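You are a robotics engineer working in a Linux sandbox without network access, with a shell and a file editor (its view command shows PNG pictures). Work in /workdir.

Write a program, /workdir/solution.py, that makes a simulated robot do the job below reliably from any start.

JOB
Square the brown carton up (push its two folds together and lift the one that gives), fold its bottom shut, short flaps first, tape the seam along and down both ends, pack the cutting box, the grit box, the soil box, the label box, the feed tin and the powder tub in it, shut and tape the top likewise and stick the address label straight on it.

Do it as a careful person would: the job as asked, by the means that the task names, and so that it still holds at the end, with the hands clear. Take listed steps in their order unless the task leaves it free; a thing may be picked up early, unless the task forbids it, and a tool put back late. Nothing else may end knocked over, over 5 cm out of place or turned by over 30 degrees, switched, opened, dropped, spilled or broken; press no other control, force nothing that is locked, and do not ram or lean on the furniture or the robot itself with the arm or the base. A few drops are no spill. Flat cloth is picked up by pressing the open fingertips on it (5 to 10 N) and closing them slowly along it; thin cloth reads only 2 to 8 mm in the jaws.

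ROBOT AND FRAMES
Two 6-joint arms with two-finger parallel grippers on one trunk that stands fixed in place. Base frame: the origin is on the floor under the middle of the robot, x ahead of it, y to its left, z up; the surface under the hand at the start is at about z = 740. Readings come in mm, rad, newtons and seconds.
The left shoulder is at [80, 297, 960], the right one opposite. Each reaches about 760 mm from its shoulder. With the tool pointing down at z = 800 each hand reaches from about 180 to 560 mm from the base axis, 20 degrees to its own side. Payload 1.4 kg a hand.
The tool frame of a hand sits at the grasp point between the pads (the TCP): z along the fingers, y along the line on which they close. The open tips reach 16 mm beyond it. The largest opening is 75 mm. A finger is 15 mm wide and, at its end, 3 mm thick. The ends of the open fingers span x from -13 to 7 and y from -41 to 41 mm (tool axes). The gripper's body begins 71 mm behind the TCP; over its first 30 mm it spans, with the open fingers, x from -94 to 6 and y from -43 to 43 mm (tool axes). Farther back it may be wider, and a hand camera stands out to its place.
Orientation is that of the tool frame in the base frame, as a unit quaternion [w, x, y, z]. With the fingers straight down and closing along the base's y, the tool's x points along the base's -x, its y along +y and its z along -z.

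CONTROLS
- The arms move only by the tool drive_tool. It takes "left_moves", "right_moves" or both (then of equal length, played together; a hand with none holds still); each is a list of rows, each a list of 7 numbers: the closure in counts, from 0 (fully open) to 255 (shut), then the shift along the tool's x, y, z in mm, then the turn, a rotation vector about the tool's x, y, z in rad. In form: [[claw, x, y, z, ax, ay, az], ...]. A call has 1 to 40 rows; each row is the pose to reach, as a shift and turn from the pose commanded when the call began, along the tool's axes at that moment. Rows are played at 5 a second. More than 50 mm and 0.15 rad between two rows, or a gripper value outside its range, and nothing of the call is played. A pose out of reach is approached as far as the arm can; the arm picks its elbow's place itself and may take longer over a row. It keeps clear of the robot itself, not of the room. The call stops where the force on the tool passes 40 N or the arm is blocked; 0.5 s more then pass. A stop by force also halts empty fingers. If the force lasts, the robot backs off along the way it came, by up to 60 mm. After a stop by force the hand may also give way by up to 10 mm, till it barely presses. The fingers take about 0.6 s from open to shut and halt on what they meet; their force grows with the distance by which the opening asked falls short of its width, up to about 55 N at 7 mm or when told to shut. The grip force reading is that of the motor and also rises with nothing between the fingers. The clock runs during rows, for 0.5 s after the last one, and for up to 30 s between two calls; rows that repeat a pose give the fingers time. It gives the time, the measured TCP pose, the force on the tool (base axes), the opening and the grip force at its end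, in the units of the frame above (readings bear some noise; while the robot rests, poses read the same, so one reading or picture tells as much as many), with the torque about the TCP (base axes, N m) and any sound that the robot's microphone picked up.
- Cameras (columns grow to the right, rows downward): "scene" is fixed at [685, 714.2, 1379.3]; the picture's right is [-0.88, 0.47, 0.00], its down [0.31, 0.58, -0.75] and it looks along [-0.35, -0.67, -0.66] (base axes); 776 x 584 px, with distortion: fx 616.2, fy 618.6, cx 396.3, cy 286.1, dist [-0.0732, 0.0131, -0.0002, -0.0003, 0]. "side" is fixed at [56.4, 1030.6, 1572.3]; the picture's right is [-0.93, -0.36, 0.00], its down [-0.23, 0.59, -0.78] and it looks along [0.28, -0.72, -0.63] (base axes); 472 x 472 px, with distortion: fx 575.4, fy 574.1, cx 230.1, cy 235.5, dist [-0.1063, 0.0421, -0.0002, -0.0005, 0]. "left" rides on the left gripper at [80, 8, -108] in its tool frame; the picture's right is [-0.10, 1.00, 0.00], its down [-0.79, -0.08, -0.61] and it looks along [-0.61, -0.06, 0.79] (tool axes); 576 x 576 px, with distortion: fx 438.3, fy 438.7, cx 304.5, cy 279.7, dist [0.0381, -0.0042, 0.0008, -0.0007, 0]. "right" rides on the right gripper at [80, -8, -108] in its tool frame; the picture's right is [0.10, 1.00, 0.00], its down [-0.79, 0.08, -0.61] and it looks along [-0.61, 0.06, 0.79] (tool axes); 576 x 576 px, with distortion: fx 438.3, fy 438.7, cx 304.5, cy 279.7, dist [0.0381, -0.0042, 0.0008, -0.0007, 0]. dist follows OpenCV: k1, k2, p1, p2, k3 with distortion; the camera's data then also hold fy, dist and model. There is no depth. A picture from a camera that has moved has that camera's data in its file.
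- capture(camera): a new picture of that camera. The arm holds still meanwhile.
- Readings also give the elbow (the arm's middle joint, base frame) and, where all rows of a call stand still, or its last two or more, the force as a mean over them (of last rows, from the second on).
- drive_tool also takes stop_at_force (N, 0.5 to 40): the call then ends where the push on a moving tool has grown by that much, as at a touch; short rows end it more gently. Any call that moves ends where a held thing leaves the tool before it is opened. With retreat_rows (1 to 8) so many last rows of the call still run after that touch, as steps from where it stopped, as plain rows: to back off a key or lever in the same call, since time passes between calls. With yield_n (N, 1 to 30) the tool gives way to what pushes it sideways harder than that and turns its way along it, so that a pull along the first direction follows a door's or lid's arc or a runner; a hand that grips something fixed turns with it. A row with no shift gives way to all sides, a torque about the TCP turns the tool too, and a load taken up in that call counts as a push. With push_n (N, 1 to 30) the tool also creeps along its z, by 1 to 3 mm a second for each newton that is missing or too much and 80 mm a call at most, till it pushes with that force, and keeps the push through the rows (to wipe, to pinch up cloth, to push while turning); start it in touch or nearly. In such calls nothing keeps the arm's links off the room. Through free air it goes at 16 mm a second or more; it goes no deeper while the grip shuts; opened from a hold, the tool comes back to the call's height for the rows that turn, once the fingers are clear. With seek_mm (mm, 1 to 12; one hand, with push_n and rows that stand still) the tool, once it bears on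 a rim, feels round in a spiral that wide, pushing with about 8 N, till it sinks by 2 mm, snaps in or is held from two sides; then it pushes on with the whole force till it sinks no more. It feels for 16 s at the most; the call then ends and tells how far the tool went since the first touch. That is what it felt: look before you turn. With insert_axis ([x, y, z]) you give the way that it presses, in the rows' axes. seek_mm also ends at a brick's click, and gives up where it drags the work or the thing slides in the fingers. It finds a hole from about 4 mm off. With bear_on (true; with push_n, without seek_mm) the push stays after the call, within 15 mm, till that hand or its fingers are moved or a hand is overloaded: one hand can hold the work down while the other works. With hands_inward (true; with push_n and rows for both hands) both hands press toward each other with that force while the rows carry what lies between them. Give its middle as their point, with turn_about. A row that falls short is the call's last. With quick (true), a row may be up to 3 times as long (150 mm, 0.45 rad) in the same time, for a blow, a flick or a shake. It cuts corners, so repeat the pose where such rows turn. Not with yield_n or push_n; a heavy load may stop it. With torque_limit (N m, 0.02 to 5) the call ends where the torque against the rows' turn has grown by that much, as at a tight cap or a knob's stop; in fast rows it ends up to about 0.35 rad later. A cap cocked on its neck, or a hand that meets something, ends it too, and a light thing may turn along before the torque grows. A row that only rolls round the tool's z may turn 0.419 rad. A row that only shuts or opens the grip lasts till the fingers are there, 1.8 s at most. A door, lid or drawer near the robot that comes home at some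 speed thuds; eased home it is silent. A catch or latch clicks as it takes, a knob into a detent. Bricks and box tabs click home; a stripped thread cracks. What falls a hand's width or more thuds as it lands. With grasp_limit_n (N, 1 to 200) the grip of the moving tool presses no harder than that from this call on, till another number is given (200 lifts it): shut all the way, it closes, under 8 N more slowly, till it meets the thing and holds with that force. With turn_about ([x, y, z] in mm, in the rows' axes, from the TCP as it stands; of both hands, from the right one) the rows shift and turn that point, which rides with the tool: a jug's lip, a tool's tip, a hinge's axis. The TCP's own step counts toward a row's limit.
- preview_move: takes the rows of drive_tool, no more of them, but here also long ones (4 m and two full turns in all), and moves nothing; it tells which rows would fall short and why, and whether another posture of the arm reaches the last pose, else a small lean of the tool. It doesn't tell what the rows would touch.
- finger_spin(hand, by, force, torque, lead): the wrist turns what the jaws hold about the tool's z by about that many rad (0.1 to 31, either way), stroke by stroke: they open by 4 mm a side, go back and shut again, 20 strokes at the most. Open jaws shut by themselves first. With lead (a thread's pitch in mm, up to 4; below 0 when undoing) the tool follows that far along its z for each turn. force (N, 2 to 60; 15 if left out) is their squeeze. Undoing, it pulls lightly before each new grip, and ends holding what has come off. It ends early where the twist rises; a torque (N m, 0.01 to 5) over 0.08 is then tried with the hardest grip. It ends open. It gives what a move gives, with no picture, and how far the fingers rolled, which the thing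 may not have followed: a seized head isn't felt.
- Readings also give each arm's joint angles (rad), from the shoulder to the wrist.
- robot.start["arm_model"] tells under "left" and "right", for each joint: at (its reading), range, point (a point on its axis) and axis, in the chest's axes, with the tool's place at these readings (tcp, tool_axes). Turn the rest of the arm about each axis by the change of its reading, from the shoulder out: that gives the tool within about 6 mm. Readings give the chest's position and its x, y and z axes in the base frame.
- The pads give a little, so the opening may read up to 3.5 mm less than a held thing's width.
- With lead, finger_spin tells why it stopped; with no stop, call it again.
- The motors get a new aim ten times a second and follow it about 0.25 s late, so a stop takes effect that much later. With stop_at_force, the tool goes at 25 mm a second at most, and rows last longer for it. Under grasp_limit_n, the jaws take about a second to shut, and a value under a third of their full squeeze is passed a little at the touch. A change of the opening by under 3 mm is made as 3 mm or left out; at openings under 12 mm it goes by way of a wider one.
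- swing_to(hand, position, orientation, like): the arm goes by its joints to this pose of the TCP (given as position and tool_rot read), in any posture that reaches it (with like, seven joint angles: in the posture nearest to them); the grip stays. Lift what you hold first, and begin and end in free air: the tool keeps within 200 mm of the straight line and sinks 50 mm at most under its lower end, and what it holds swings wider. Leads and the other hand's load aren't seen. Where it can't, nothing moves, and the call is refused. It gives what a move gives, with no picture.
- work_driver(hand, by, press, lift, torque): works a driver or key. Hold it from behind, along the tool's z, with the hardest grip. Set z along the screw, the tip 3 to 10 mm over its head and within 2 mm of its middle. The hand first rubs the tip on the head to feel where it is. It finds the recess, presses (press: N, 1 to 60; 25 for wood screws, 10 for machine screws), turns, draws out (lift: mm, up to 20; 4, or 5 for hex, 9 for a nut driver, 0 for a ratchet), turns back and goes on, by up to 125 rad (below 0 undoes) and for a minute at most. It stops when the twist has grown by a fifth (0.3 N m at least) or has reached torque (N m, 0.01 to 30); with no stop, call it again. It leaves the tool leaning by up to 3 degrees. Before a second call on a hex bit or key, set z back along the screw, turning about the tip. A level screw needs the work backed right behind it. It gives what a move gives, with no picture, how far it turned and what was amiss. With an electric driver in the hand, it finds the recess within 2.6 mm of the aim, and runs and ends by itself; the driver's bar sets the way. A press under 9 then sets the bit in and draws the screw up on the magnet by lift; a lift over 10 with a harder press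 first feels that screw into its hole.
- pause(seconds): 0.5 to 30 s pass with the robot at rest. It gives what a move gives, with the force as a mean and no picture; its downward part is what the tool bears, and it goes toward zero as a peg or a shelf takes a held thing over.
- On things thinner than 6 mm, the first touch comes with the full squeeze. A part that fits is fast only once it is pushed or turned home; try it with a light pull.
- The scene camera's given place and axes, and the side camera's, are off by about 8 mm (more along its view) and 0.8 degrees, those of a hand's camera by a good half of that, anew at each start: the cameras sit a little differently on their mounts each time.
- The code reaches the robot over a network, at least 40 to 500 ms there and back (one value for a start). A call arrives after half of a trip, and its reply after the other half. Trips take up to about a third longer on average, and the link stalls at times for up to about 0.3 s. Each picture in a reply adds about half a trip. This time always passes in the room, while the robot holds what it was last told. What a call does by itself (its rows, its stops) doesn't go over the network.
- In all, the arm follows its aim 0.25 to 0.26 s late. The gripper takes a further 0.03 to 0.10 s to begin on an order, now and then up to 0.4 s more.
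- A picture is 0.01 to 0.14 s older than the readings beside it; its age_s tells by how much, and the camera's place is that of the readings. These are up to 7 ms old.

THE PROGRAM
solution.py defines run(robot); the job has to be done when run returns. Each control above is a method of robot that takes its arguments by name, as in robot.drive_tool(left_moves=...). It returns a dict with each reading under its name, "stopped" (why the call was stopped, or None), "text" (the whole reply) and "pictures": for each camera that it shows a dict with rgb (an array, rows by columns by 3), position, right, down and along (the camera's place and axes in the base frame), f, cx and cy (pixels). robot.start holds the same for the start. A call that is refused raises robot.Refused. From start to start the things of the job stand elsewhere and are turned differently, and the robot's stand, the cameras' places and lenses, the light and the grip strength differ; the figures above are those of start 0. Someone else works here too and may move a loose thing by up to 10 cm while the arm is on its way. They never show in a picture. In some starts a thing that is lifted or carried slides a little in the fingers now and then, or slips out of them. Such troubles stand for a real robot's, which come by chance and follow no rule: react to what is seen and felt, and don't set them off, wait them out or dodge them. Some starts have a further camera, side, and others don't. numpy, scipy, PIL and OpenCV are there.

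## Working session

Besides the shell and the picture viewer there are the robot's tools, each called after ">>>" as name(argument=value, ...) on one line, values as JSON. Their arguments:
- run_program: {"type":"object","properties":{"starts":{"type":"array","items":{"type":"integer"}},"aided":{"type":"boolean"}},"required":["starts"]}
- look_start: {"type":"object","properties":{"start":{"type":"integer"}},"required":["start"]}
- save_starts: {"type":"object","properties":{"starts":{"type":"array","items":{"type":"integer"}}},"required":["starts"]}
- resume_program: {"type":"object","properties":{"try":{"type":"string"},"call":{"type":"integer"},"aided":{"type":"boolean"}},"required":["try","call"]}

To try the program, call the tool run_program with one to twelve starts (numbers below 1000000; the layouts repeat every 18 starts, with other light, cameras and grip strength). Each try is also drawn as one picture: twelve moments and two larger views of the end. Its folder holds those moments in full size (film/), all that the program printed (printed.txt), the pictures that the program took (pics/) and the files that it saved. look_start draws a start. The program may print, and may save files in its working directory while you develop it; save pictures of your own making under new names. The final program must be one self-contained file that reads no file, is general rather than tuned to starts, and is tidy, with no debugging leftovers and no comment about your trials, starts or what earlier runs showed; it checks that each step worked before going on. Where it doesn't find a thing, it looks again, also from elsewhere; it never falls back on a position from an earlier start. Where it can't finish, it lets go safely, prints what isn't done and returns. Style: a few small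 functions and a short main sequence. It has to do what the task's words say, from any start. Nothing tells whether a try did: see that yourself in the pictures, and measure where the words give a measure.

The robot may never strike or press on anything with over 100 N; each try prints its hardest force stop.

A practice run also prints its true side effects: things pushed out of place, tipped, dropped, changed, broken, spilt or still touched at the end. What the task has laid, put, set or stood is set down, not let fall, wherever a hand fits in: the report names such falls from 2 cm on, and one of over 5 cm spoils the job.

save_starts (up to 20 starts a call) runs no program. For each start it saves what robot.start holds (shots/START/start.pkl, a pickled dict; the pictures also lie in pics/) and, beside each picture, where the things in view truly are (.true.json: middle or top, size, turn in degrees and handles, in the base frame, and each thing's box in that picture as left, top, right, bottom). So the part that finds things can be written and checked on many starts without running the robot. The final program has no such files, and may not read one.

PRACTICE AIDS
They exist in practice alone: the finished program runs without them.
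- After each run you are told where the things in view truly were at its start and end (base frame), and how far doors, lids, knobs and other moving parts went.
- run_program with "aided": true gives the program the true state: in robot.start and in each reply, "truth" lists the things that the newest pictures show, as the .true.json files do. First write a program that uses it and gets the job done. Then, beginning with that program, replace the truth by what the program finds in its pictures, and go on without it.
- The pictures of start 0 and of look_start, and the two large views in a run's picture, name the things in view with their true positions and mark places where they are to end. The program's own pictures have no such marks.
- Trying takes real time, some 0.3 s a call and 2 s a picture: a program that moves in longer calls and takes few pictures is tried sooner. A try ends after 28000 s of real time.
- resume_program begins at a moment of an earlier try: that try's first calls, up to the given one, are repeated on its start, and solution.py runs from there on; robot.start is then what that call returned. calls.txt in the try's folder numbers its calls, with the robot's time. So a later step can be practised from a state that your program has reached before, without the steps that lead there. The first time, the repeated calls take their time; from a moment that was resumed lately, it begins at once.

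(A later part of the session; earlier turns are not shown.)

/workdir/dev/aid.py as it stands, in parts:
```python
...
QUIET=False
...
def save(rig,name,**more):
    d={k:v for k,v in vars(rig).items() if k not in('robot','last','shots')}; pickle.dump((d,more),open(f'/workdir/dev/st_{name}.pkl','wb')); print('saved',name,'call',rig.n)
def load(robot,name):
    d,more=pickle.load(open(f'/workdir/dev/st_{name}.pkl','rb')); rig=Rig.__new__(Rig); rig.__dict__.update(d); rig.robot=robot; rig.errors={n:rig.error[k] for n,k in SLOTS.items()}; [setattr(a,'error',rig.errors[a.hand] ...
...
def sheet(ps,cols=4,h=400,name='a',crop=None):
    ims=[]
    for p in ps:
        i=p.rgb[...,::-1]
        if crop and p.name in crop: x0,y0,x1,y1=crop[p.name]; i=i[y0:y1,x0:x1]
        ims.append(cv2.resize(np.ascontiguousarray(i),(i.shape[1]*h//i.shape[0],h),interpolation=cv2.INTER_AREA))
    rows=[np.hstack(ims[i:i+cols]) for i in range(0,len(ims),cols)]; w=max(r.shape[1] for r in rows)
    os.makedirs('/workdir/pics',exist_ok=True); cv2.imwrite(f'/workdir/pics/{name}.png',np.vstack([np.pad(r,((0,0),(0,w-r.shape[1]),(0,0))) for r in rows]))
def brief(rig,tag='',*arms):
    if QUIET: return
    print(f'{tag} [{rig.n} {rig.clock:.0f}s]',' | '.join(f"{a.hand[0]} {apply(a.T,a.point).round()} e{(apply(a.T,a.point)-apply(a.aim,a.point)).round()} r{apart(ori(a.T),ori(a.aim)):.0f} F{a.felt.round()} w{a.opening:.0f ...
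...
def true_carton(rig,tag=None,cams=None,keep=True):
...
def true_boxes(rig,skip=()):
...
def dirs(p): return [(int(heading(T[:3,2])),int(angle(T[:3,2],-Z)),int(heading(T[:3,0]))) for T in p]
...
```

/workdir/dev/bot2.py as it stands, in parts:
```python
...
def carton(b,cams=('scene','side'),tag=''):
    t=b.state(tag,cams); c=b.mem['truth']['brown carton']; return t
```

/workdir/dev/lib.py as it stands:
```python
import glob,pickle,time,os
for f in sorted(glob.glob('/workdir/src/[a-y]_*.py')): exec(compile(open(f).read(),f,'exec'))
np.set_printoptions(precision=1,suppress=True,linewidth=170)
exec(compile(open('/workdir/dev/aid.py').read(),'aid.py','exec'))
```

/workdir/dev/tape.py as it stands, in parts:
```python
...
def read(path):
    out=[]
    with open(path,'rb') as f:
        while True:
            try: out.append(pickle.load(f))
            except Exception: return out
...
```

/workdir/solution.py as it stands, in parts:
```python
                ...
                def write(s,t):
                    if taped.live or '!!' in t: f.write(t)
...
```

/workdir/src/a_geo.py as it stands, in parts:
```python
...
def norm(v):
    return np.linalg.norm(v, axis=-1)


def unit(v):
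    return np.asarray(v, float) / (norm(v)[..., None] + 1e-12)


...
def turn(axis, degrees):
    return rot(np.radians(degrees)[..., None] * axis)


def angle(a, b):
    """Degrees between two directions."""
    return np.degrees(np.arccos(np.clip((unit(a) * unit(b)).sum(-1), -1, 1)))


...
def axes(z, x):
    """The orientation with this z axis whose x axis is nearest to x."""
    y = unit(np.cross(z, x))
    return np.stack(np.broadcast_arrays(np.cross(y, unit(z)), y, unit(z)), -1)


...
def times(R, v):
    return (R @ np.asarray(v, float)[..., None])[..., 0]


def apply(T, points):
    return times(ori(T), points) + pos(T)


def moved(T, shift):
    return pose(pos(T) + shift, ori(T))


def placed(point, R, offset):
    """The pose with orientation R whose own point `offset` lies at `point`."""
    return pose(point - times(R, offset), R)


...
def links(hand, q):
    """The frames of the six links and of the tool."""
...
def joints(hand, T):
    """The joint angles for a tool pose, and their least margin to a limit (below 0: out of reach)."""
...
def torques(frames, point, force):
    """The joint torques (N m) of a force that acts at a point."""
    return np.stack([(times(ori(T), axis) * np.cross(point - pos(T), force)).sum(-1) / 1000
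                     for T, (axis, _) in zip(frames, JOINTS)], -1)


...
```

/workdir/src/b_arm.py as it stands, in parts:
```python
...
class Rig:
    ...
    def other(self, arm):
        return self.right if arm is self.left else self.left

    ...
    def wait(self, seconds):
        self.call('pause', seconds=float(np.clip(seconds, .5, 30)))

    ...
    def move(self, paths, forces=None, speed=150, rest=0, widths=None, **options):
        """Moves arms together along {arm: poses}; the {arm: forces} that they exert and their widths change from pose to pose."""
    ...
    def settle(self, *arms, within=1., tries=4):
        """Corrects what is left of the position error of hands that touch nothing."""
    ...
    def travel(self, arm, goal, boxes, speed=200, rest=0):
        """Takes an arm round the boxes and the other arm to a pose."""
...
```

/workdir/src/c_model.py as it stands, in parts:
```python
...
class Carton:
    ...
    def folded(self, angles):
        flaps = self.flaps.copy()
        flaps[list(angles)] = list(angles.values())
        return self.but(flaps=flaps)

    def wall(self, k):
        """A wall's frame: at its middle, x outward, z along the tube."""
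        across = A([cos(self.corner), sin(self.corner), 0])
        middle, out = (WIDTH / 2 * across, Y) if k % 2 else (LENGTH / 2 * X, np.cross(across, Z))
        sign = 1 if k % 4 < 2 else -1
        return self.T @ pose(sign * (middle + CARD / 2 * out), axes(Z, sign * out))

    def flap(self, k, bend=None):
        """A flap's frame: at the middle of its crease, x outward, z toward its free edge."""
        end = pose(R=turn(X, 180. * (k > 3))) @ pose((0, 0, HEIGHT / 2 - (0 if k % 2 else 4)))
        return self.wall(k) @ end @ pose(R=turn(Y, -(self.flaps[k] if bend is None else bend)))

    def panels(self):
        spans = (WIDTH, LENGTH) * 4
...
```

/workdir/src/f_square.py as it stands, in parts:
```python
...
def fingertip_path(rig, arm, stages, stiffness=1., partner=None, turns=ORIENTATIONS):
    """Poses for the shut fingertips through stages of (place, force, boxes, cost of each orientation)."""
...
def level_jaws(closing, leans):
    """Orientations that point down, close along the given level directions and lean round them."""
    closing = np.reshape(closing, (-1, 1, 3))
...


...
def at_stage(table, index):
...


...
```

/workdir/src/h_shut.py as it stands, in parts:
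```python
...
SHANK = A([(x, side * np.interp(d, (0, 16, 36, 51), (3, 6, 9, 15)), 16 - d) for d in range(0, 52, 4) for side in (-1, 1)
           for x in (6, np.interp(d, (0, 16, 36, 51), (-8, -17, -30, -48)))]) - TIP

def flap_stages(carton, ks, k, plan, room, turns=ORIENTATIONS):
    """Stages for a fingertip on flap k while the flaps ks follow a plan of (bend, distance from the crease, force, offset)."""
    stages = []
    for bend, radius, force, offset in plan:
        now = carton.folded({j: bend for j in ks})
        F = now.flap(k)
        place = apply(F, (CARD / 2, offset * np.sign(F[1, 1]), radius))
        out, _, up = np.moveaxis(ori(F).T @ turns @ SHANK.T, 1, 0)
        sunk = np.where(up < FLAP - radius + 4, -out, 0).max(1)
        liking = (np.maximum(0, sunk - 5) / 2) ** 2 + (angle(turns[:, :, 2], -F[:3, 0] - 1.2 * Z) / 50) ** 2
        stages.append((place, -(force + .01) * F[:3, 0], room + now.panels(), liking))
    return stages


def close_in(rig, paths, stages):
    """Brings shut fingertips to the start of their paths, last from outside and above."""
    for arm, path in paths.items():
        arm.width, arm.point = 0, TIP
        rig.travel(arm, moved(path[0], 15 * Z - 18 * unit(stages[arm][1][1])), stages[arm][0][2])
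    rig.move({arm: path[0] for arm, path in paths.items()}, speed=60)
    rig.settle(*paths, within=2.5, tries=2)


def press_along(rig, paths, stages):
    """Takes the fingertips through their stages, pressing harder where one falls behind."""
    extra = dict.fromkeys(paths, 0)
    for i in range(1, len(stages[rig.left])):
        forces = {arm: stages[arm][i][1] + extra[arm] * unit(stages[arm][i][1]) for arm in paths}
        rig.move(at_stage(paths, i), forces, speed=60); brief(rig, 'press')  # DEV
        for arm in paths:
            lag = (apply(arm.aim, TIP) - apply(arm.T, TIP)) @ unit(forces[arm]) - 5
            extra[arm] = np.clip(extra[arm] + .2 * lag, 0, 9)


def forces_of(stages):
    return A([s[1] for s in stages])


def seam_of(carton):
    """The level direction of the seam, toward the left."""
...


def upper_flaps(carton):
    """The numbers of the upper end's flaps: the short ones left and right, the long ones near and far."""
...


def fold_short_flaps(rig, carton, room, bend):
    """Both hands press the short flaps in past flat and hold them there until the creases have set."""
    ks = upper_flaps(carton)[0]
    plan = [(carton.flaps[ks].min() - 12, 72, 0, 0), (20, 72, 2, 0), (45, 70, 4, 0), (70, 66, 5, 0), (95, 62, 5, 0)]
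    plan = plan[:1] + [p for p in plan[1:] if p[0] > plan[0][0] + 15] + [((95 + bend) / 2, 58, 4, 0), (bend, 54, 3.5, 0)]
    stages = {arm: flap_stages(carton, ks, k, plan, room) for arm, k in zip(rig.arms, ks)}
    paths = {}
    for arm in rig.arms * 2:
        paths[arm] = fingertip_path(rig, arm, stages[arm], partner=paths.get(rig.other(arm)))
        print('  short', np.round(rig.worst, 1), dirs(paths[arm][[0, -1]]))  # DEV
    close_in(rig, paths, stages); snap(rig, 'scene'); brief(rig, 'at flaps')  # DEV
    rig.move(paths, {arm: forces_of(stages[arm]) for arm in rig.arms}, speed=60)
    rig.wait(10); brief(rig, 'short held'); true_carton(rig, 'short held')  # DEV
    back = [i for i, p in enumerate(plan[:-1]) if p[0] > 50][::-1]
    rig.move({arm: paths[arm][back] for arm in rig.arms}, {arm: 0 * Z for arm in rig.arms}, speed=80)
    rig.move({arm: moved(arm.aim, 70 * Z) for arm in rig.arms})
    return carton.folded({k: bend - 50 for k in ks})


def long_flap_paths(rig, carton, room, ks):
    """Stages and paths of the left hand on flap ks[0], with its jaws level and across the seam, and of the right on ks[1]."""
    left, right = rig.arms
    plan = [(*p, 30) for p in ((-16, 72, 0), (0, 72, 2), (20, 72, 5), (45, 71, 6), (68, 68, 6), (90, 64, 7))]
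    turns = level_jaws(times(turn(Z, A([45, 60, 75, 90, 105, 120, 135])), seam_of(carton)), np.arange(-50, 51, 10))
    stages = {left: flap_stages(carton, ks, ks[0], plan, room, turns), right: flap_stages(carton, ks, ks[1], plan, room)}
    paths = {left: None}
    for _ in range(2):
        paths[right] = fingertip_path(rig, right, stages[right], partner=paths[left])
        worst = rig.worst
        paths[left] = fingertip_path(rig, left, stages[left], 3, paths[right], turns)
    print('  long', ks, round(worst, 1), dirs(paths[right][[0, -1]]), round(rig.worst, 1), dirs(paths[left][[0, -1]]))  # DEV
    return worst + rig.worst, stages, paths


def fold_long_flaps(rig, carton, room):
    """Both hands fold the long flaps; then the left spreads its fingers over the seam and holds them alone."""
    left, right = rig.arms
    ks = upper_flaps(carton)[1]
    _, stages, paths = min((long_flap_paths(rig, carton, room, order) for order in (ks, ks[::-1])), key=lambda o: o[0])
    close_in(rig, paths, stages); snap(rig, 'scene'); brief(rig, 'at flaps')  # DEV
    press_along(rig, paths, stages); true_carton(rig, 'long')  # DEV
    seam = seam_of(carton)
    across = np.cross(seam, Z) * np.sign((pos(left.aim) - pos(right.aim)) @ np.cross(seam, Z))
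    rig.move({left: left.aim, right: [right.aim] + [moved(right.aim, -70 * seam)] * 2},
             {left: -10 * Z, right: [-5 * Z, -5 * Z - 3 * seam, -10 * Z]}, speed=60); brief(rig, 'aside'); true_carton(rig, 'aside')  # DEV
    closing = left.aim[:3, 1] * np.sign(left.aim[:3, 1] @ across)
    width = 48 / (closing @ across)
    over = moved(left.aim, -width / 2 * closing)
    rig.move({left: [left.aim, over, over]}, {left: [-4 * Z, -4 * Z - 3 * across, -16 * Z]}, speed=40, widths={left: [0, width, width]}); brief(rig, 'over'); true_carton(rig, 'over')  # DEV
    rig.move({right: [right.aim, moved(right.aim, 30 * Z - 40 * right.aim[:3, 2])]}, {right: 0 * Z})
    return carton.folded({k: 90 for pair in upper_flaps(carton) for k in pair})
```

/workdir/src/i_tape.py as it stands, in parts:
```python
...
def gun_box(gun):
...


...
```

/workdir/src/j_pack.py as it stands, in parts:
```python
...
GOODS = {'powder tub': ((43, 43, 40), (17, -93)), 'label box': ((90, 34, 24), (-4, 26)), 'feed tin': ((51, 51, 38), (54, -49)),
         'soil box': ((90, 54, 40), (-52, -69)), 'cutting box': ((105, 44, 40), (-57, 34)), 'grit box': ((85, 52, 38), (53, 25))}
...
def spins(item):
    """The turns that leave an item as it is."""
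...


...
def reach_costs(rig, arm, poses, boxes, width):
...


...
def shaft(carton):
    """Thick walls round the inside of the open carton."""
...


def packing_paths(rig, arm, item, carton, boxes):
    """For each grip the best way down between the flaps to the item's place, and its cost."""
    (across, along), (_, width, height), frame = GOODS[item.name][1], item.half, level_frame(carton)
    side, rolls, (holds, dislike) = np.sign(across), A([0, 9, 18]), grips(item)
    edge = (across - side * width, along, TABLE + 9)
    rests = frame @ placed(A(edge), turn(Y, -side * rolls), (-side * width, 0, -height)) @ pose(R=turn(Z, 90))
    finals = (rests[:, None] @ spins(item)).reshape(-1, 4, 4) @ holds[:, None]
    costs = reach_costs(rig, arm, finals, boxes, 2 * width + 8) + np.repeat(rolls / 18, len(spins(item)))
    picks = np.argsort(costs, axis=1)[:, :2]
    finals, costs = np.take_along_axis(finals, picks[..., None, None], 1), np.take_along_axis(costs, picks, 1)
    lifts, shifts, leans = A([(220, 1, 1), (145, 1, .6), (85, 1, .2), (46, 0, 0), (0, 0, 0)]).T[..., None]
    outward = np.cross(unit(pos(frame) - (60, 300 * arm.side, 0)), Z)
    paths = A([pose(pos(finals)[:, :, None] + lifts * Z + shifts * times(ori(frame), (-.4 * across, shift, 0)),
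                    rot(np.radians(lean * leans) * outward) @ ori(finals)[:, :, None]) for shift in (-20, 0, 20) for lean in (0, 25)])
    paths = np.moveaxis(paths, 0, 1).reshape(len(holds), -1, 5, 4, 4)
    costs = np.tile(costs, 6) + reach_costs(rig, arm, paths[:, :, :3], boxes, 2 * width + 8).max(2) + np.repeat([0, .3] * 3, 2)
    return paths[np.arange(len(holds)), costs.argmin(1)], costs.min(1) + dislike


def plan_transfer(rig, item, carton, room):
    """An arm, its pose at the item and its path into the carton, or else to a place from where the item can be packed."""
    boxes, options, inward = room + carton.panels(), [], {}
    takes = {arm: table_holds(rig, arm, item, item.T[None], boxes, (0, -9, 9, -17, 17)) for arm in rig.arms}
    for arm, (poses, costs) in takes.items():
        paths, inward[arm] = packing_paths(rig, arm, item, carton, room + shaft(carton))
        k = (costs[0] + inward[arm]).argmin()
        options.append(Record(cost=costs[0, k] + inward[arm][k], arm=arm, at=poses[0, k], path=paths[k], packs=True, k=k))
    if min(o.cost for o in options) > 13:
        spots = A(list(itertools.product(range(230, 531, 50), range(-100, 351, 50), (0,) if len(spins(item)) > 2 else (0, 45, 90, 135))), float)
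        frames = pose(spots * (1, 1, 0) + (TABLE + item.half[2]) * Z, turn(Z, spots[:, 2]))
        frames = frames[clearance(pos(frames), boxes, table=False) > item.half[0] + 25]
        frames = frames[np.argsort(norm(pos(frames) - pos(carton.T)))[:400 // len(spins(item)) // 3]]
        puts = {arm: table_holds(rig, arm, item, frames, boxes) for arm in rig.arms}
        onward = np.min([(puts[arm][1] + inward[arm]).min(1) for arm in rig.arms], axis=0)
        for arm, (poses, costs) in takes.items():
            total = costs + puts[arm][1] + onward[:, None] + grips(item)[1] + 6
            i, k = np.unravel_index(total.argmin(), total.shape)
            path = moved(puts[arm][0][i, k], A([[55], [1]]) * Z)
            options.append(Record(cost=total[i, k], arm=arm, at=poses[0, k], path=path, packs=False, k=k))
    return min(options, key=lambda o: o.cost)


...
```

View /workdir/pics/a.png

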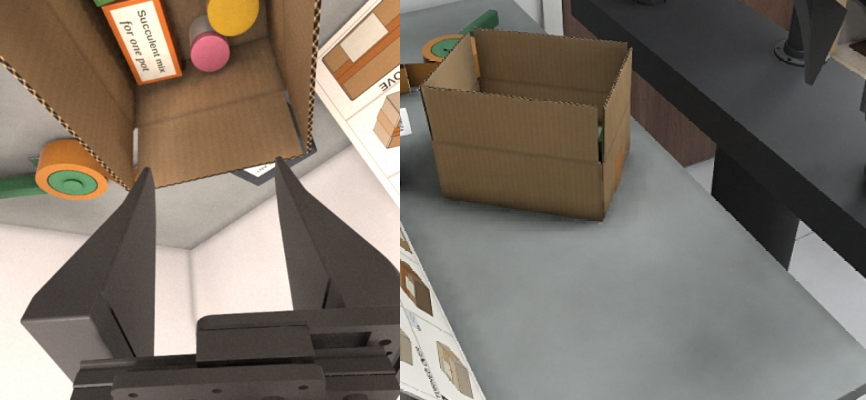

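```bash
cd /workdir; python - <<'E'
s=open('src/j_pack.py').read()
s=s.replace("    costs = reach_costs(rig, arm, finals, boxes, 2 * width + 8) + np.repeat(rolls / 18, len(spins(item)))\n",
"    sides, ends = boxes + shaft(carton)[1::2], shaft(carton)[::2]\n    costs = sum(reach_costs(rig, arm, finals, near, 2 * width + 8) for near in (sides, ends)) + np.repeat(rolls / 18, len(spins(item)))\n")
s=s.replace("reach_costs(rig, arm, paths[:, :, :3], boxes,","reach_costs(rig, arm, paths[:, :, :3], sides + ends,")
s=s.replace("packing_paths(rig, arm, item, carton, room + shaft(carton))","packing_paths(rig, arm, item, carton, room)")
open('src/j_pack.py','w').write(s)
s=open('src/h_shut.py').read()
a=s.index("def press_along"); b=s.index("def forces_of")
s=s[:a]+'''def press_along(rig, paths, stages, steps):
    """Takes the fingertips through these of their stages, pressing harder where one falls behind."""
    extra = dict.fromkeys(paths, 0)
    for i in steps:
        forces = {arm: stages[arm][i][1] + extra[arm] * unit(stages[arm][i][1]) for arm in paths}
        rig.move(at_stage(paths, i), forces, speed=60); brief(rig, 'press'); true_carton(rig, '   ', ['scene'], keep=i == 3)  # DEV
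        for arm in paths:
            lag = (apply(arm.aim, TIP) - apply(arm.T, TIP)) @ unit(forces[arm]) - 5
            extra[arm] = np.clip(extra[arm] + .2 * lag, 0, 9)


'''+s[b:]
a=s.index("def long_flap_paths"); b=s.index("    seam = seam_of(carton)\n    across")
s=s[:a]+'''def bridge(carton, k):
    """The left hand laid along the seam on the side of long flap k, so that it holds both short flaps down."""
    seam = seam_of(carton)
    tip = pos(carton.T) - 74 * seam + 34 * carton.wall(k)[:3, 0] + (HEIGHT / 2 - 14) * Z
    return placed(tip, axes(-sin(51) * seam - cos(51) * Z, -Z), (6, 0, 16))


def long_flap_paths(rig, carton, room, ks, bridged):
    """Stages and paths of the left hand on flap ks[0], with its jaws level and across the seam, and of the right on ks[1]."""
    left, right = rig.arms
    plan = [(*p, 30) for p in ((-16, 72, 0), (0, 72, 2), (20, 72, 5), (45, 71, 6), (68, 68, 6), (90, 64, 7))]
    turns = level_jaws(times(turn(Z, A([45, 60, 75, 90, 105, 120, 135])), seam_of(carton)), np.arange(-50, 51, 10))
    stages = {left: flap_stages(carton, ks, ks[0], plan, room, turns), right: flap_stages(carton, ks, ks[1], plan, room)}
    paths = {left: None}
    for _ in range(2):
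        beside = paths[left] if paths[left] is None or not bridged else [bridge(carton, ks[0])] * 4 + list(paths[left][4:])
        paths[right] = fingertip_path(rig, right, stages[right], partner=beside)
        worst = rig.worst
        paths[left] = fingertip_path(rig, left, stages[left], 3, paths[right], turns)
    print('  long', ks, round(worst, 1), dirs(paths[right][[0, -1]]), round(rig.worst, 1), dirs(paths[left][[0, -1]]))  # DEV
    return worst + rig.worst, ks, stages, paths


def fold_long_flaps(rig, carton, room):
    """Both hands fold the long flaps; then the left spreads its fingers over the seam and holds them alone."""
    left, right = rig.arms
    shorts, ks = upper_flaps(carton)
    bridged = carton.flaps[shorts].min() < 90
    left.width = right.width = 0
    _, ks, stages, paths = min((long_flap_paths(rig, carton, room, order, bridged) for order in (ks, ks[::-1])), key=lambda o: o[0])
    if bridged:
        over = bridge(carton, ks[0])
        rig.travel(left, moved(over, 110 * Z), room + carton.panels())
        rig.move({left: moved(over, 45 * Z)})
        rig.settle(left, within=2, tries=2)
        rig.move({left: over}, {left: -3 * Z}, speed=50); brief(rig, 'bridge'); true_carton(rig, 'bridge')  # DEV
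        for arm in (right, left):
            close_in(rig, {arm: paths[arm]}, stages)
            press_along(rig, {arm: paths[arm]}, stages, (1, 2, 3))
            if arm is right:
                rig.move({left: moved(over, 110 * Z)}, {left: 0 * Z})
    else:
        close_in(rig, paths, stages)
        press_along(rig, paths, stages, (1, 2, 3))
    press_along(rig, paths, stages, (4, 5)); true_carton(rig, 'long')  # DEV
'''+s[b:]
open('src/h_shut.py','w').write(s)
E
cat > dev/exp.py <<'E'
from lib import *
REPLAY=False
def run(robot):
    rig,m=load(robot,'packed'); rig.shots=[]; rig.hush=True
    c=true_carton(rig,'start',keep=False); room=true_boxes(rig,tuple(GOODS)+('green tape gun',))+[gun_box(m.gun)]
    c=fold_short_flaps(rig,c,room,122); true_carton(rig,'rest',keep=False)
    save(rig,'topshort',c=c,gun=m.gun,home=m.home,room=room); rig.shots=[]
    c=fold_long_flaps(rig,c,room)
    save(rig,'toplong',c=c,gun=m.gun,home=m.home,room=room)
    sheet([s for s in rig.shots if s.name=='scene'][:4],cols=4,h=330,crop={'scene':(200,30,560,360)})
E
rm -f dev/log* pics/a.png
```

```text
(no output)
```

>>> resume_program(try="079_start0", call=353, aided=true)

```text
start 0: the program ran to its end; ended at 588 s after 56 calls; force stops 0; side effects: pk carton left top is still touched; pk carton back top is still touched; picture: runs/080_start0/film.png
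truly, at the start (base frame, mm): brown carton middle [429.0, 21.0, 742.0], turned -90.0 degrees; cutting box middle [272.0, 385.0, 760.0], turned 95.0 degrees; brown carton inside top [384.0, 21.0, 828.0], turned -90.0 degrees; grit box middle [316.0, 240.0, 759.0], turned 174.0 degrees; soil box middle [412.0, 363.0, 760.0], turned -18.0 degrees; label box middle [443.0, 209.0, 752.0], turned 26.0 degrees; feed tin middle [526.0, 367.0, 759.0], turned 14.0 degrees; powder tub middle [561.0, 184.0, 760.0], turned 93.0 degrees; address label middle [611.0, -191.0, 815.0], turned -98.0 degrees; brown carton front bottom flap middle [335.0, 22.0, 742.0], turned to 0.0 degrees (shut 90.0, open 0.0); brown carton left bottom flap middle [339.0, 57.0, 749.0], turned to 0.0 degrees (shut 90.0, open 0.0); brown carton back bottom flap middle [334.0, -148.0, 752.0], turned to 0.0 degrees (shut 90.0, open 0.0); brown carton left wall middle [429.0, 56.0, 749.0], turned to 2.0 degrees (shut 90.0, open 0.0); brown carton back wall middle [428.0, -149.0, 752.0], turned to 178.0 degrees (shut 90.0, open 0.0); brown carton left top flap middle [519.0, 56.0, 749.0], turned to 0.0 degrees (shut 90.0, open 0.0); brown carton front top flap middle [523.0, 21.0, 742.0], turned to 0.0 degrees (shut 90.0, open 0.0)
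truly, at the end (base frame, mm): brown carton middle [466.0, 53.0, 793.0], turned -30.0 degrees; cutting box middle [366.0, -50.0, 767.0], turned -29.0 degrees; soil box middle [457.0, -95.0, 767.0], turned -34.0 degrees; address label middle [611.0, -191.0, 815.0], turned -98.0 degrees; brown carton left top flap middle [351.0, 20.0, 821.0], turned to 115.5 degrees (shut 90.0, open 0.0); brown carton back top flap middle [375.0, -103.0, 886.0], turned to -9.0 degrees (shut 90.0, open 0.0); brown carton left wall middle [317.0, 39.0, 792.0], turned to 90.2 degrees (shut 90.0, open 0.0); brown carton left bottom flap middle [354.0, 17.0, 745.0], turned to 89.7 degrees (shut 90.0, open 0.0); brown carton back wall middle [378.0, -97.0, 792.0], turned to 89.8 degrees (shut 90.0, open 0.0); brown carton back bottom flap middle [400.0, -59.0, 742.0], turned to 90.0 degrees (shut 90.0, open 0.0); brown carton front top flap middle [467.0, 54.0, 886.0], turned to -1.3 degrees (shut 90.0, open 0.0); brown carton right top flap middle [493.0, -63.0, 854.0], turned to 70.1 degrees (shut 90.0, open 0.0); brown carton front bottom flap middle [445.0, 16.0, 742.0], turned to 90.0 degrees (shut 90.0, open 0.0); brown carton right wall middle [528.0, -83.0, 792.0], turned to 90.2 degrees (shut 90.0, open 0.0); label feeder middle [637.0, -194.0, 777.0], turned -98.0 degrees; green tape gun middle [393.0, -445.0, 769.0], turned 38.0 degrees
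truly, parts that move: brown carton front bottom flap turns from 90 (shut) to 0 (open) degrees: 0 at the start, 0 to 90.7 on the way, 90 at the end; brown carton left bottom flap turns from 90 (shut) to 0 (open) degrees: 0 at the start, 0 to 96.3 on the way, 89.7 at the end; brown carton back bottom flap turns from 90 (shut) to 0 (open) degrees: 0 at the start, 0 to 90.2 on the way, 90 at the end; brown carton left wall turns from 90 (shut) to 0 (open) degrees: 2 at the start, 2 to 90.2 on the way, 90.2 at the end; brown carton back wall turns from 90 (shut) to 0 (open) degrees: 178 at the start, 89.8 to 178 on the way, 89.8 at the end; brown carton left top flap turns from 90 (shut) to 0 (open) degrees: 0 at the start, -1.5 to 115.5 on the way, 115.5 at the end; brown carton front top flap turns from 90 (shut) to 0 (open) degrees: 0 at the start, -1.9 to 0.7 on the way, -1.3 at the end; brown carton right top flap turns from 90 (shut) to 0 (open) degrees: 0 at the start, -1.5 to 117.6 on the way, 70.1 at the end
```

```bash
cd /workdir; cat dev/log*.txt
```

```text
tape 102515_6850 replays 0
start [355 510s] at [398. -58. 792.] x [ 75. -66.   0.] z [   0.    0. -100.] corner 90 [90. 90. 90. 90. -2.  0. -2.  1.]
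  short 0.5 [(-37, 45, 105), (-84, 11, 116)]
  short 2.5 [(87, 53, -115), (92, 31, -98)]
  short 0.4 [(-49, 53, 125), (-32, 16, 137)]
  short 1.3 [(87, 53, -115), (92, 31, -98)]
at flaps [361 521s] l [289.  36. 904.] e[-0. -0.  2.] r0 F[-0. -0. -2.] w0 | r [ 504. -156.  901.] e[-1. -1. -1.] r0 F[ 2. -0.  1.] w0
short held [363 536s] l [314.  18. 845.] e[-33.  30.  31.] r8 F[-4.  3. 22.] w0 | r [ 456. -102.  816.] e[ 3. -1.  1.] r1 F[-3.  1.  4.] w0
short held [365 536s] at [405. -63. 792.] x [ 76. -65.  -0.] z [   0.    0. -100.] corner 90 [ 90.  90.  90.  90. 118.   0.  36.   1.]
rest [369 540s] at [424. -85. 792.] x [ 72. -69.  -0.] z [  -0.   -0. -100.] corner 90 [90. 90. 90. 90. 70. -1. 18.  1.]
saved topshort call 369
  long [5, 7] 89.8 [(-32, 16, -42), (137, 8, -64)] 60.9 [(-11, 49, -11), (3, 30, 3)]
  long [7, 5] 0.8 [(47, 44, 154), (47, 44, 154)] 3.2 [(-86, 49, 93), (-86, 30, 93)]
bridge [374 551s] l [456. -83. 812.] e[-24.   1. -23.] r5 F[0. 1. 2.] w0 | r [ 440. -105.  927.] e[ -6. -12. -11.] r3 F[-1. -1. -3.] w0
bridge [376 551s] at [424. -85. 792.] x [ 72. -69.   0.] z [   0.   -0. -100.] corner 90 [90. 90. 90. 90. 70. -1. 36.  1.]
press [380 559s] l [452. -84. 807.] e[-28.  -0. -27.] r6 F[-0.  2.  4.] w0 | r [ 317. -101.  915.] e[6. 2. 4.] r2 F[-5. -3. -2.] w0
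    [381 559s] at [424. -85. 792.] x [ 72. -69.  -0.] z [  -0.   -0. -100.] corner 90 [90. 90. 90. 90. 70.  3. 37.  1.]
press [382 561s] l [455. -81. 807.] e[-24.   3. -27.] r6 F[0. 2. 4.] w0 | r [319. -88. 897.] e[ -8.  -3. -10.] r2 F[-5. -4.  0.] w0
    [383 561s] at [429. -79. 792.] x [ 68. -73.   0.] z [   0.    0. -100.] corner 90 [90. 90. 90. 90. 70.  3. 37.  1.]
press [384 562s] l [455. -82. 807.] e[-25.   2. -27.] r6 F[-0.  2.  3.] w0 | r [336. -76. 875.] e[-15.  -9. -20.] r5 F[-6. -5.  0.] w0
    [385 562s] at [441. -69. 792.] x [ 61. -79.   0.] z [  -0.   -0. -100.] corner 90 [90. 90. 90. 90. 70.  3. 37.  1.]
press [391 571s] l [428.  31. 908.] e[-9. -3. -3.] r2 F[-2.  2.  0.] w0 | r [346. -70. 883.] e[ -5.  -4. -12.] r2 F[-2. -1.  0.] w0
    [392 571s] at [448. -63. 792.] x [ 56. -83.  -0.] z [  -0.    0. -100.] corner 90 [90. 90. 90. 90. 70.  2. 28. -2.]
press [393 572s] l [398.   8. 903.] e[-22.  -8.  -4.] r5 F[-4.  3.  0.] w0 | r [347. -70. 883.] e[ -5.  -4. -11.] r2 F[-2. -2. -0.] w0
    [394 572s] at [448. -63. 792.] x [ 56. -83.  -0.] z [  -0.    0. -100.] corner 90 [90. 90. 90. 90. 70.  2. 32. -2.]
press [395 574s] l [383.  -6. 886.] e[-20.  -2.  -6.] r4 F[2. 1. 4.] w0 | r [347. -70. 883.] e[ -5.  -4. -11.] r2 F[-3. -2.  0.] w0
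    [396 574s] at [448. -63. 792.] x [ 56. -83.  -0.] z [  -0.    0. -100.] corner 90 [90. 90. 90. 90. 70.  2. 43. -2.]
press [397 575s] l [387. -17. 871.] e[-8.  9. -2.] r3 F[1. 3. 8.] w0 | r [346. -70. 855.] e[-20. -13. -19.] r6 F[-8. -7.  7.] w0
    [398 575s] at [448. -63. 792.] x [ 57. -82.   0.] z [   0.   -0. -100.] corner 90 [90. 90. 90. 90. 70.  4. 59. -2.]
press [399 577s] l [399. -17. 839.] e[  8.  10. -10.] r3 F[4. 1. 4.] w0 | r [356. -64. 844.] e[-11.  -9.  -5.] r3 F[-7. -6. 16.] w0
    [400 577s] at [459. -55. 792.] x [ 58. -81.   0.] z [  -0.   -0. -100.] corner 90 [90. 90. 90. 90. 70.  4. 99. -1.]
long [402 577s] at [459. -55. 792.] x [ 58. -81.   0.] z [  -0.   -0. -100.] corner 90 [90. 90. 90. 90. 70.  4. 99. -1.]
aside [403 580s] l [399. -15. 830.] e[  8.  12. -18.] r4 F[3. 0. 4.] w0 | r [ 383. -127.  804.] e[-37. -25. -44.] r12 F[-3.  0.  1.] w0
aside [405 580s] at [465. -50. 792.] x [ 63. -78.   0.] z [  -0.   -0. -100.] corner 90 [ 90.  90.  90.  90.  70.   2. 110.  -1.]
over [406 585s] l [357. -27. 837.] e[ -1.   2. -11.] r2 F[ 3. -2.  9.] w68 | r [ 380. -127.  803.] e[-40. -26. -45.] r13 F[-2. -2.  2.] w0
over [408 585s] at [423. -38. 792.] x [ 80. -60.   0.] z [   0.    0. -100.] corner 90 [ 90.  90.  90.  90.  70.  -6. 108.  -1.]
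saved toplong call 409
```

View /workdir/pics/a.png

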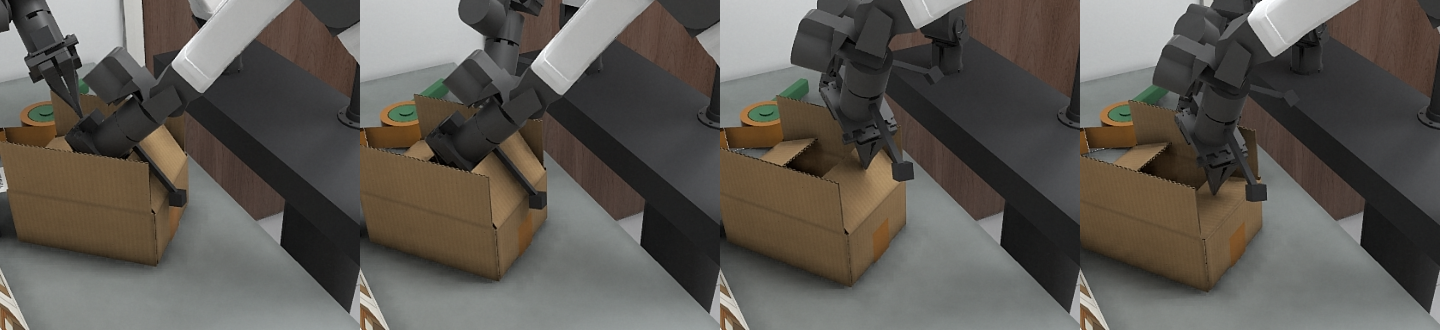

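```bash
cd /workdir; ls runs/080_start0/film runs/080_start0/pics | head -40; tail -60 runs/080_start0/calls.txt | head -14 | cut -c1-150
```

```text
runs/080_start0/film:
00_308s.png
01_344s.png
02_403s.png
03_451s.png
04_510s.png
05_522s.png
06_551s.png
07_561s.png
08_572s.png
09_575s.png
10_580s.png
11_588s.png

runs/080_start0/pics:
404_scene.json
404_scene.png
405_scene.json
405_scene.png
406_side.json
406_side.png
412_scene.json
412_scene.png
415_scene.json
415_scene.png
416_side.json
416_side.png
419_scene.json
419_scene.png
420_side.json
420_side.png
426_scene.json
426_scene.png
427_side.json
427_side.png
432_scene.json
432_scene.png
434_scene.json
434_scene.png
436_scene.json
350 504.8 s drive_tool
351 504.9 s capture
352 510.2 s drive_tool
353 510.3 s capture
354 510.8 s capture
355 510.9 s capture
356 514.7 s drive_tool
357 518.2 s drive_tool
358 519.4 s drive_tool
359 520.4 s drive_tool
360 521.4 s drive_tool
361 521.5 s capture
362 525.6 s drive_tool
363 536.2 s pause
```

```bash
cd /workdir/runs/080_start0; python -c "
import cv2,numpy as np
a=[cv2.imread(f'pics/{n}_scene.png')[30:360,220:560] for n in (405,412,415)]
cv2.imwrite('/workdir/pics/a.png',cv2.resize(np.hstack(a),None,fx=1.4,fy=1.4))"
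```

```text
(no output)
```

View /workdir/pics/a.png

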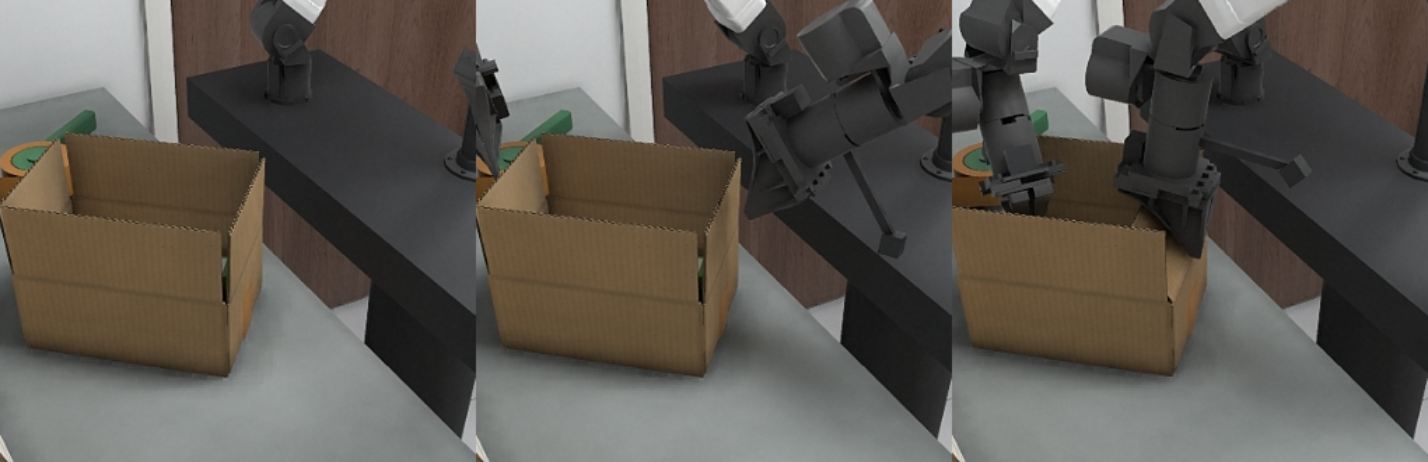

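```bash
cd /workdir; cat > dev/exp.py <<'E'
from lib import *
REPLAY=False
def run(robot):
    rig,m=load(robot,'packed'); rig.shots=[]; rig.hush=True
    carton=c=true_carton(rig,'start',keep=False); room=true_boxes(rig,tuple(GOODS)+('green tape gun',))+[gun_box(m.gun)]; bend=122
    ks = upper_flaps(carton)[0]
    plan = [(-14, 72, 0, 0), (20, 72, 2, 0), (45, 70, 4, 0), (70, 66, 5, 0), (95, 62, 5, 0), ((95 + bend) / 2, 58, 4, 0), (bend, 54, 3.5, 0)]
    stages = {arm: flap_stages(carton, ks, k, plan, room) for arm, k in zip(rig.arms, ks)}
    paths = {}
    for arm in rig.arms * 2:
        paths[arm] = fingertip_path(rig, arm, stages[arm], partner=paths.get(rig.other(arm)))
    print(dirs(paths[rig.left]))
    close_in(rig, paths, stages)
    for i in range(1,7):
        rig.move(at_stage(paths,i),{a:stages[a][i][1] for a in rig.arms},speed=60); brief(rig,'');t=true_carton(rig,str(plan[i]),['scene']); print('    ',apply(inv(t.flap(ks[0])),apply(rig.left.T,TIP)).round())
    sheet(rig.shots[:4],cols=4,h=330,crop={'scene':(220,30,560,360)})
E
rm -f dev/log* pics/a.png
```

```text
(no output)
```

>>> resume_program(try="079_start0", call=353, aided=true)

```text
start 0: the program ran to its end; ended at 530 s after 19 calls; force stops 0; side effects: pk carton left top is still touched; pk carton right top is still touched; picture: runs/081_start0/film.png
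truly, at the start (base frame, mm): brown carton middle [429.0, 21.0, 742.0], turned -90.0 degrees; cutting box middle [272.0, 385.0, 760.0], turned 95.0 degrees; brown carton inside top [384.0, 21.0, 828.0], turned -90.0 degrees; grit box middle [316.0, 240.0, 759.0], turned 174.0 degrees; soil box middle [412.0, 363.0, 760.0], turned -18.0 degrees; label box middle [443.0, 209.0, 752.0], turned 26.0 degrees; feed tin middle [526.0, 367.0, 759.0], turned 14.0 degrees; powder tub middle [561.0, 184.0, 760.0], turned 93.0 degrees; address label middle [611.0, -191.0, 815.0], turned -98.0 degrees; brown carton front bottom flap middle [335.0, 22.0, 742.0], turned to 0.0 degrees (shut 90.0, open 0.0); brown carton left bottom flap middle [339.0, 57.0, 749.0], turned to 0.0 degrees (shut 90.0, open 0.0); brown carton back bottom flap middle [334.0, -148.0, 752.0], turned to 0.0 degrees (shut 90.0, open 0.0); brown carton left wall middle [429.0, 56.0, 749.0], turned to 2.0 degrees (shut 90.0, open 0.0); brown carton back wall middle [428.0, -149.0, 752.0], turned to 178.0 degrees (shut 90.0, open 0.0); brown carton left top flap middle [519.0, 56.0, 749.0], turned to 0.0 degrees (shut 90.0, open 0.0); brown carton front top flap middle [523.0, 21.0, 742.0], turned to 0.0 degrees (shut 90.0, open 0.0)
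truly, at the end (base frame, mm): brown carton middle [460.0, 4.0, 792.0], turned -41.0 degrees; cutting box middle [340.0, -78.0, 767.0], turned -38.0 degrees; grit box middle [425.0, -19.0, 765.0], turned 140.0 degrees; soil box middle [421.0, -138.0, 767.0], turned -45.0 degrees; label box middle [379.0, -48.0, 759.0], turned -42.0 degrees; address label middle [611.0, -191.0, 815.0], turned -98.0 degrees; brown carton right top flap middle [467.0, -116.0, 817.0], turned to 121.0 degrees (shut 90.0, open 0.0); brown carton left top flap middle [330.0, 2.0, 874.0], turned to 36.8 degrees (shut 90.0, open 0.0); brown carton right wall middle [495.0, -141.0, 792.0], turned to 90.2 degrees (shut 90.0, open 0.0); brown carton left wall middle [311.0, 19.0, 792.0], turned to 90.2 degrees (shut 90.0, open 0.0); brown carton back wall middle [345.0, -126.0, 792.0], turned to 89.8 degrees (shut 90.0, open 0.0); brown carton back top flap middle [346.0, -126.0, 886.0], turned to 0.4 degrees (shut 90.0, open 0.0); brown carton left bottom flap middle [343.0, -9.0, 745.0], turned to 89.9 degrees (shut 90.0, open 0.0); brown carton front top flap middle [460.0, 4.0, 886.0], turned to 0.7 degrees (shut 90.0, open 0.0); label feeder middle [637.0, -194.0, 777.0], turned -98.0 degrees; green tape gun middle [393.0, -445.0, 769.0], turned 38.0 degrees
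truly, parts that move: brown carton front bottom flap turns from 90 (shut) to 0 (open) degrees: 0 at the start, 0 to 0 on the way, 0 at the end; brown carton left bottom flap turns from 90 (shut) to 0 (open) degrees: 0 at the start, 0 to 89.9 on the way, 89.9 at the end; brown carton back bottom flap turns from 90 (shut) to 0 (open) degrees: 0 at the start, 0 to 0 on the way, 0 at the end; brown carton left wall turns from 90 (shut) to 0 (open) degrees: 2 at the start, 2 to 90.2 on the way, 90.2 at the end; brown carton back wall turns from 90 (shut) to 0 (open) degrees: 178 at the start, 89.8 to 178 on the way, 89.8 at the end; brown carton left top flap turns from 90 (shut) to 0 (open) degrees: 0 at the start, -1.5 to 39.9 on the way, 36.8 at the end; brown carton front top flap turns from 90 (shut) to 0 (open) degrees: 0 at the start, 0 to 0.7 on the way, 0.7 at the end; brown carton back top flap turns from 90 (shut) to 0 (open) degrees: 0.4 at the start, 0.4 to 0.4 on the way, 0.4 at the end
```

```bash
cd /workdir; cat dev/log*.txt
```

```text
tape 102811_6850 replays 0
start [355 510s] at [398. -58. 792.] x [ 75. -66.   0.] z [   0.    0. -100.] corner 90 [90. 90. 90. 90. -2.  0. -2.  1.]
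[(-49, 53, 125), (-57, 40, 126), (-44, 30, 131), (-32, 16, 137), (-32, 16, 137), (-32, 16, 137), (-32, 16, 137)]
 [361 523s] l [311.  16. 894.] e[-8.  6. -9.] r2 F[-5.  4. -1.] w0 | r [ 482. -130.  904.] e[  5. -10.  -7.] r2 F[ 7. -4.  0.] w0
(20, 72, 2, 0) [362 523s] at [398. -57. 792.] x [ 75. -66.  -0.] z [   0.    0. -100.] corner 90 [90. 90. 90. 90. 14.  0. 11.  1.]
     [ 3.  3. 55.]
 [363 524s] l [312.  20. 868.] e[-26.  25. -18.] r8 F[-8.  9.  1.] w0 | r [ 460. -111.  890.] e[ 2. -9. -4.] r2 F[-3. -4.  1.] w0
(45, 70, 4, 0) [364 524s] at [399. -58. 792.] x [ 75. -66.   0.] z [  -0.   -0. -100.] corner 90 [90. 90. 90. 90. 44.  0. 18.  1.]
     [ 4. -2. 30.]
 [365 526s] l [315.  18. 854.] e[-35.  33.  -7.] r10 F[-8.  9.  5.] w0 | r [ 449. -100.  860.] e[ 3. -8. -8.] r2 F[ 5. -1.  4.] w0
(70, 66, 5, 0) [366 526s] at [401. -60. 792.] x [ 75. -66.  -0.] z [  -0.    0. -100.] corner 90 [90. 90. 90. 90. 78.  0. 36.  1.]
     [ 5. -2. 16.]
 [367 527s] l [314.  20. 847.] e[-45.  42.  10.] r12 F[-8.  7. 16.] w0 | r [442. -99. 833.] e[-1. -7. -8.] r2 F[ 2. -1.  2.] w0
(95, 62, 5, 0) [368 527s] at [403. -61. 792.] x [ 75. -66.  -0.] z [  -0.   -0. -100.] corner 90 [ 90.  90.  90.  90. 103.   0.  40.   1.]
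     [ 4. -3.  7.]
 [369 529s] l [314.  20. 847.] e[-40.  38.  22.] r11 F[-4.  4. 22.] w0 | r [ 443. -100.  819.] e[-3. -5. -7.] r2 F[3. 1. 2.] w0
(108.5, 58, 4, 0) [370 529s] at [403. -61. 792.] x [ 75. -66.  -0.] z [  -0.   -0. -100.] corner 90 [ 90.  90.  90.  90. 114.   0.  38.   1.]
     [ 3. -2.  7.]
 [371 530s] l [312.  20. 845.] e[-35.  32.  31.] r9 F[-6.  5. 22.] w0 | r [ 455. -104.  814.] e[ 2. -3. -2.] r1 F[-4.  0.  3.] w0
(122, 54, 3.5, 0) [372 530s] at [403. -61. 792.] x [ 75. -66.  -0.] z [  -0.    0. -100.] corner 90 [ 90.  90.  90.  90. 121.   0.  37.   1.]
     [ 3. -2.  5.]
```

```bash
cd /workdir; python - <<'E'
s=open('src/h_shut.py').read()
a=s.index("def flap_stages"); b=s.index("def close_in")
s=s[:a]+'''def flap_stages(arm, carton, ks, k, plan, room, turns=ORIENTATIONS):
    """Stages for a fingertip on flap k while the flaps ks follow a plan of (bend, distance from the crease, force, offset)."""
    stages = []
    for bend, radius, force, offset in plan:
        now = carton.folded({j: bend for j in ks})
        F = now.flap(k)
        place = apply(F, (CARD / 2, offset * np.sign(F[1, 1]), radius))
        out, _, up = np.moveaxis(ori(F).T @ turns @ SHANK.T, 1, 0)
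        sunk = np.where(up < FLAP - radius + 4, -out, 0).max(1)
        frames = links(arm.hand, joints(arm.hand, placed(place, turns, TIP))[0])
        creep = 1000 * (torques(frames, place, F[:3, 0]) * torques(frames, place, F[:3, 2])) @ (1 / STIFFNESS + GIVE)
        liking = (np.maximum(0, sunk - 5) / 2) ** 2 + (angle(turns[:, :, 2], -F[:3, 0] - .5 * Z) / 60) ** 2 + (creep / 1.2) ** 2
        stages.append((place, -(force + .01) * F[:3, 0], room + now.panels(), liking))
    return stages


'''+s[b:]
s=s.replace("flap_stages(carton, ks, k, plan, room) for arm","flap_stages(arm, carton, ks, k, plan, room) for arm").replace("left: flap_stages(carton,","left: flap_stages(left, carton,").replace("right: flap_stages(carton,","right: flap_stages(right, carton,")
s=s.replace("(20, 72, 2, 0), (45, 70, 4, 0)","(0, 72, 2, 0), (20, 72, 4, 0), (45, 70, 4, 0)").replace("p[0] > plan[0][0] + 15]","p[0] > plan[0][0] + 10]")
s=s.replace("    rig.move(paths, {arm: forces_of(stages[arm]) for arm in rig.arms}, speed=60)\n    rig.wait(10);","    press_along(rig, paths, stages, range(1, len(plan)))\n    rig.wait(3);")
s=s.replace('''def forces_of(stages):
    return A([s[1] for s in stages])


''','')
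s=s.replace("brief(rig, 'press'); true_carton(rig, '   ', ['scene'], keep=i == 3)  # DEV","watch(rig, i, paths)  # DEV")
open('src/h_shut.py','w').write(s)
open('dev/aid.py','a').write('''
def watch(rig,i,arms):
    if QUIET: return
    t=true_carton(rig,None,['scene'],keep=False); ks=[k for p in upper_flaps(t) for k in p]
    print('   ',i,t.flaps[ks].round(),pos(t.T)[:2].round(),[(a.hand[0],min((apply(inv(t.flap(k)),apply(a.T,TIP)).round().astype(int).tolist() for k in ks),key=lambda p:abs(p[0])+max(0,abs(p[1])-80)+max(0,p[2]-86)),int(norm(apply(a.T,TIP)-apply(a.aim,TIP))),int(norm(a.force))) for a in arms])
''')
E
cat > dev/exp.py <<'E'
from lib import *
REPLAY=False
def run(robot):
    rig,m=load(robot,'packed'); rig.shots=[]; rig.hush=True
    c=true_carton(rig,'start',keep=False); room=true_boxes(rig,tuple(GOODS)+('green tape gun',))+[gun_box(m.gun)]
    c=fold_short_flaps(rig,c,room,122); t=true_carton(rig,'rest',keep=False); c.T=t.T
    save(rig,'topshort',c=c,gun=m.gun,home=m.home,room=room); rig.shots=[]
    if t.flaps[[4,6]].min()<55: return
    c=fold_long_flaps(rig,c,room)
    save(rig,'toplong',c=c,gun=m.gun,home=m.home,room=room)
    sheet([s for s in rig.shots if s.name=='scene'][:4],cols=4,h=330,crop={'scene':(200,30,560,360)})
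E
rm -f dev/log* pics/a.png
```

```text
(no output)
```

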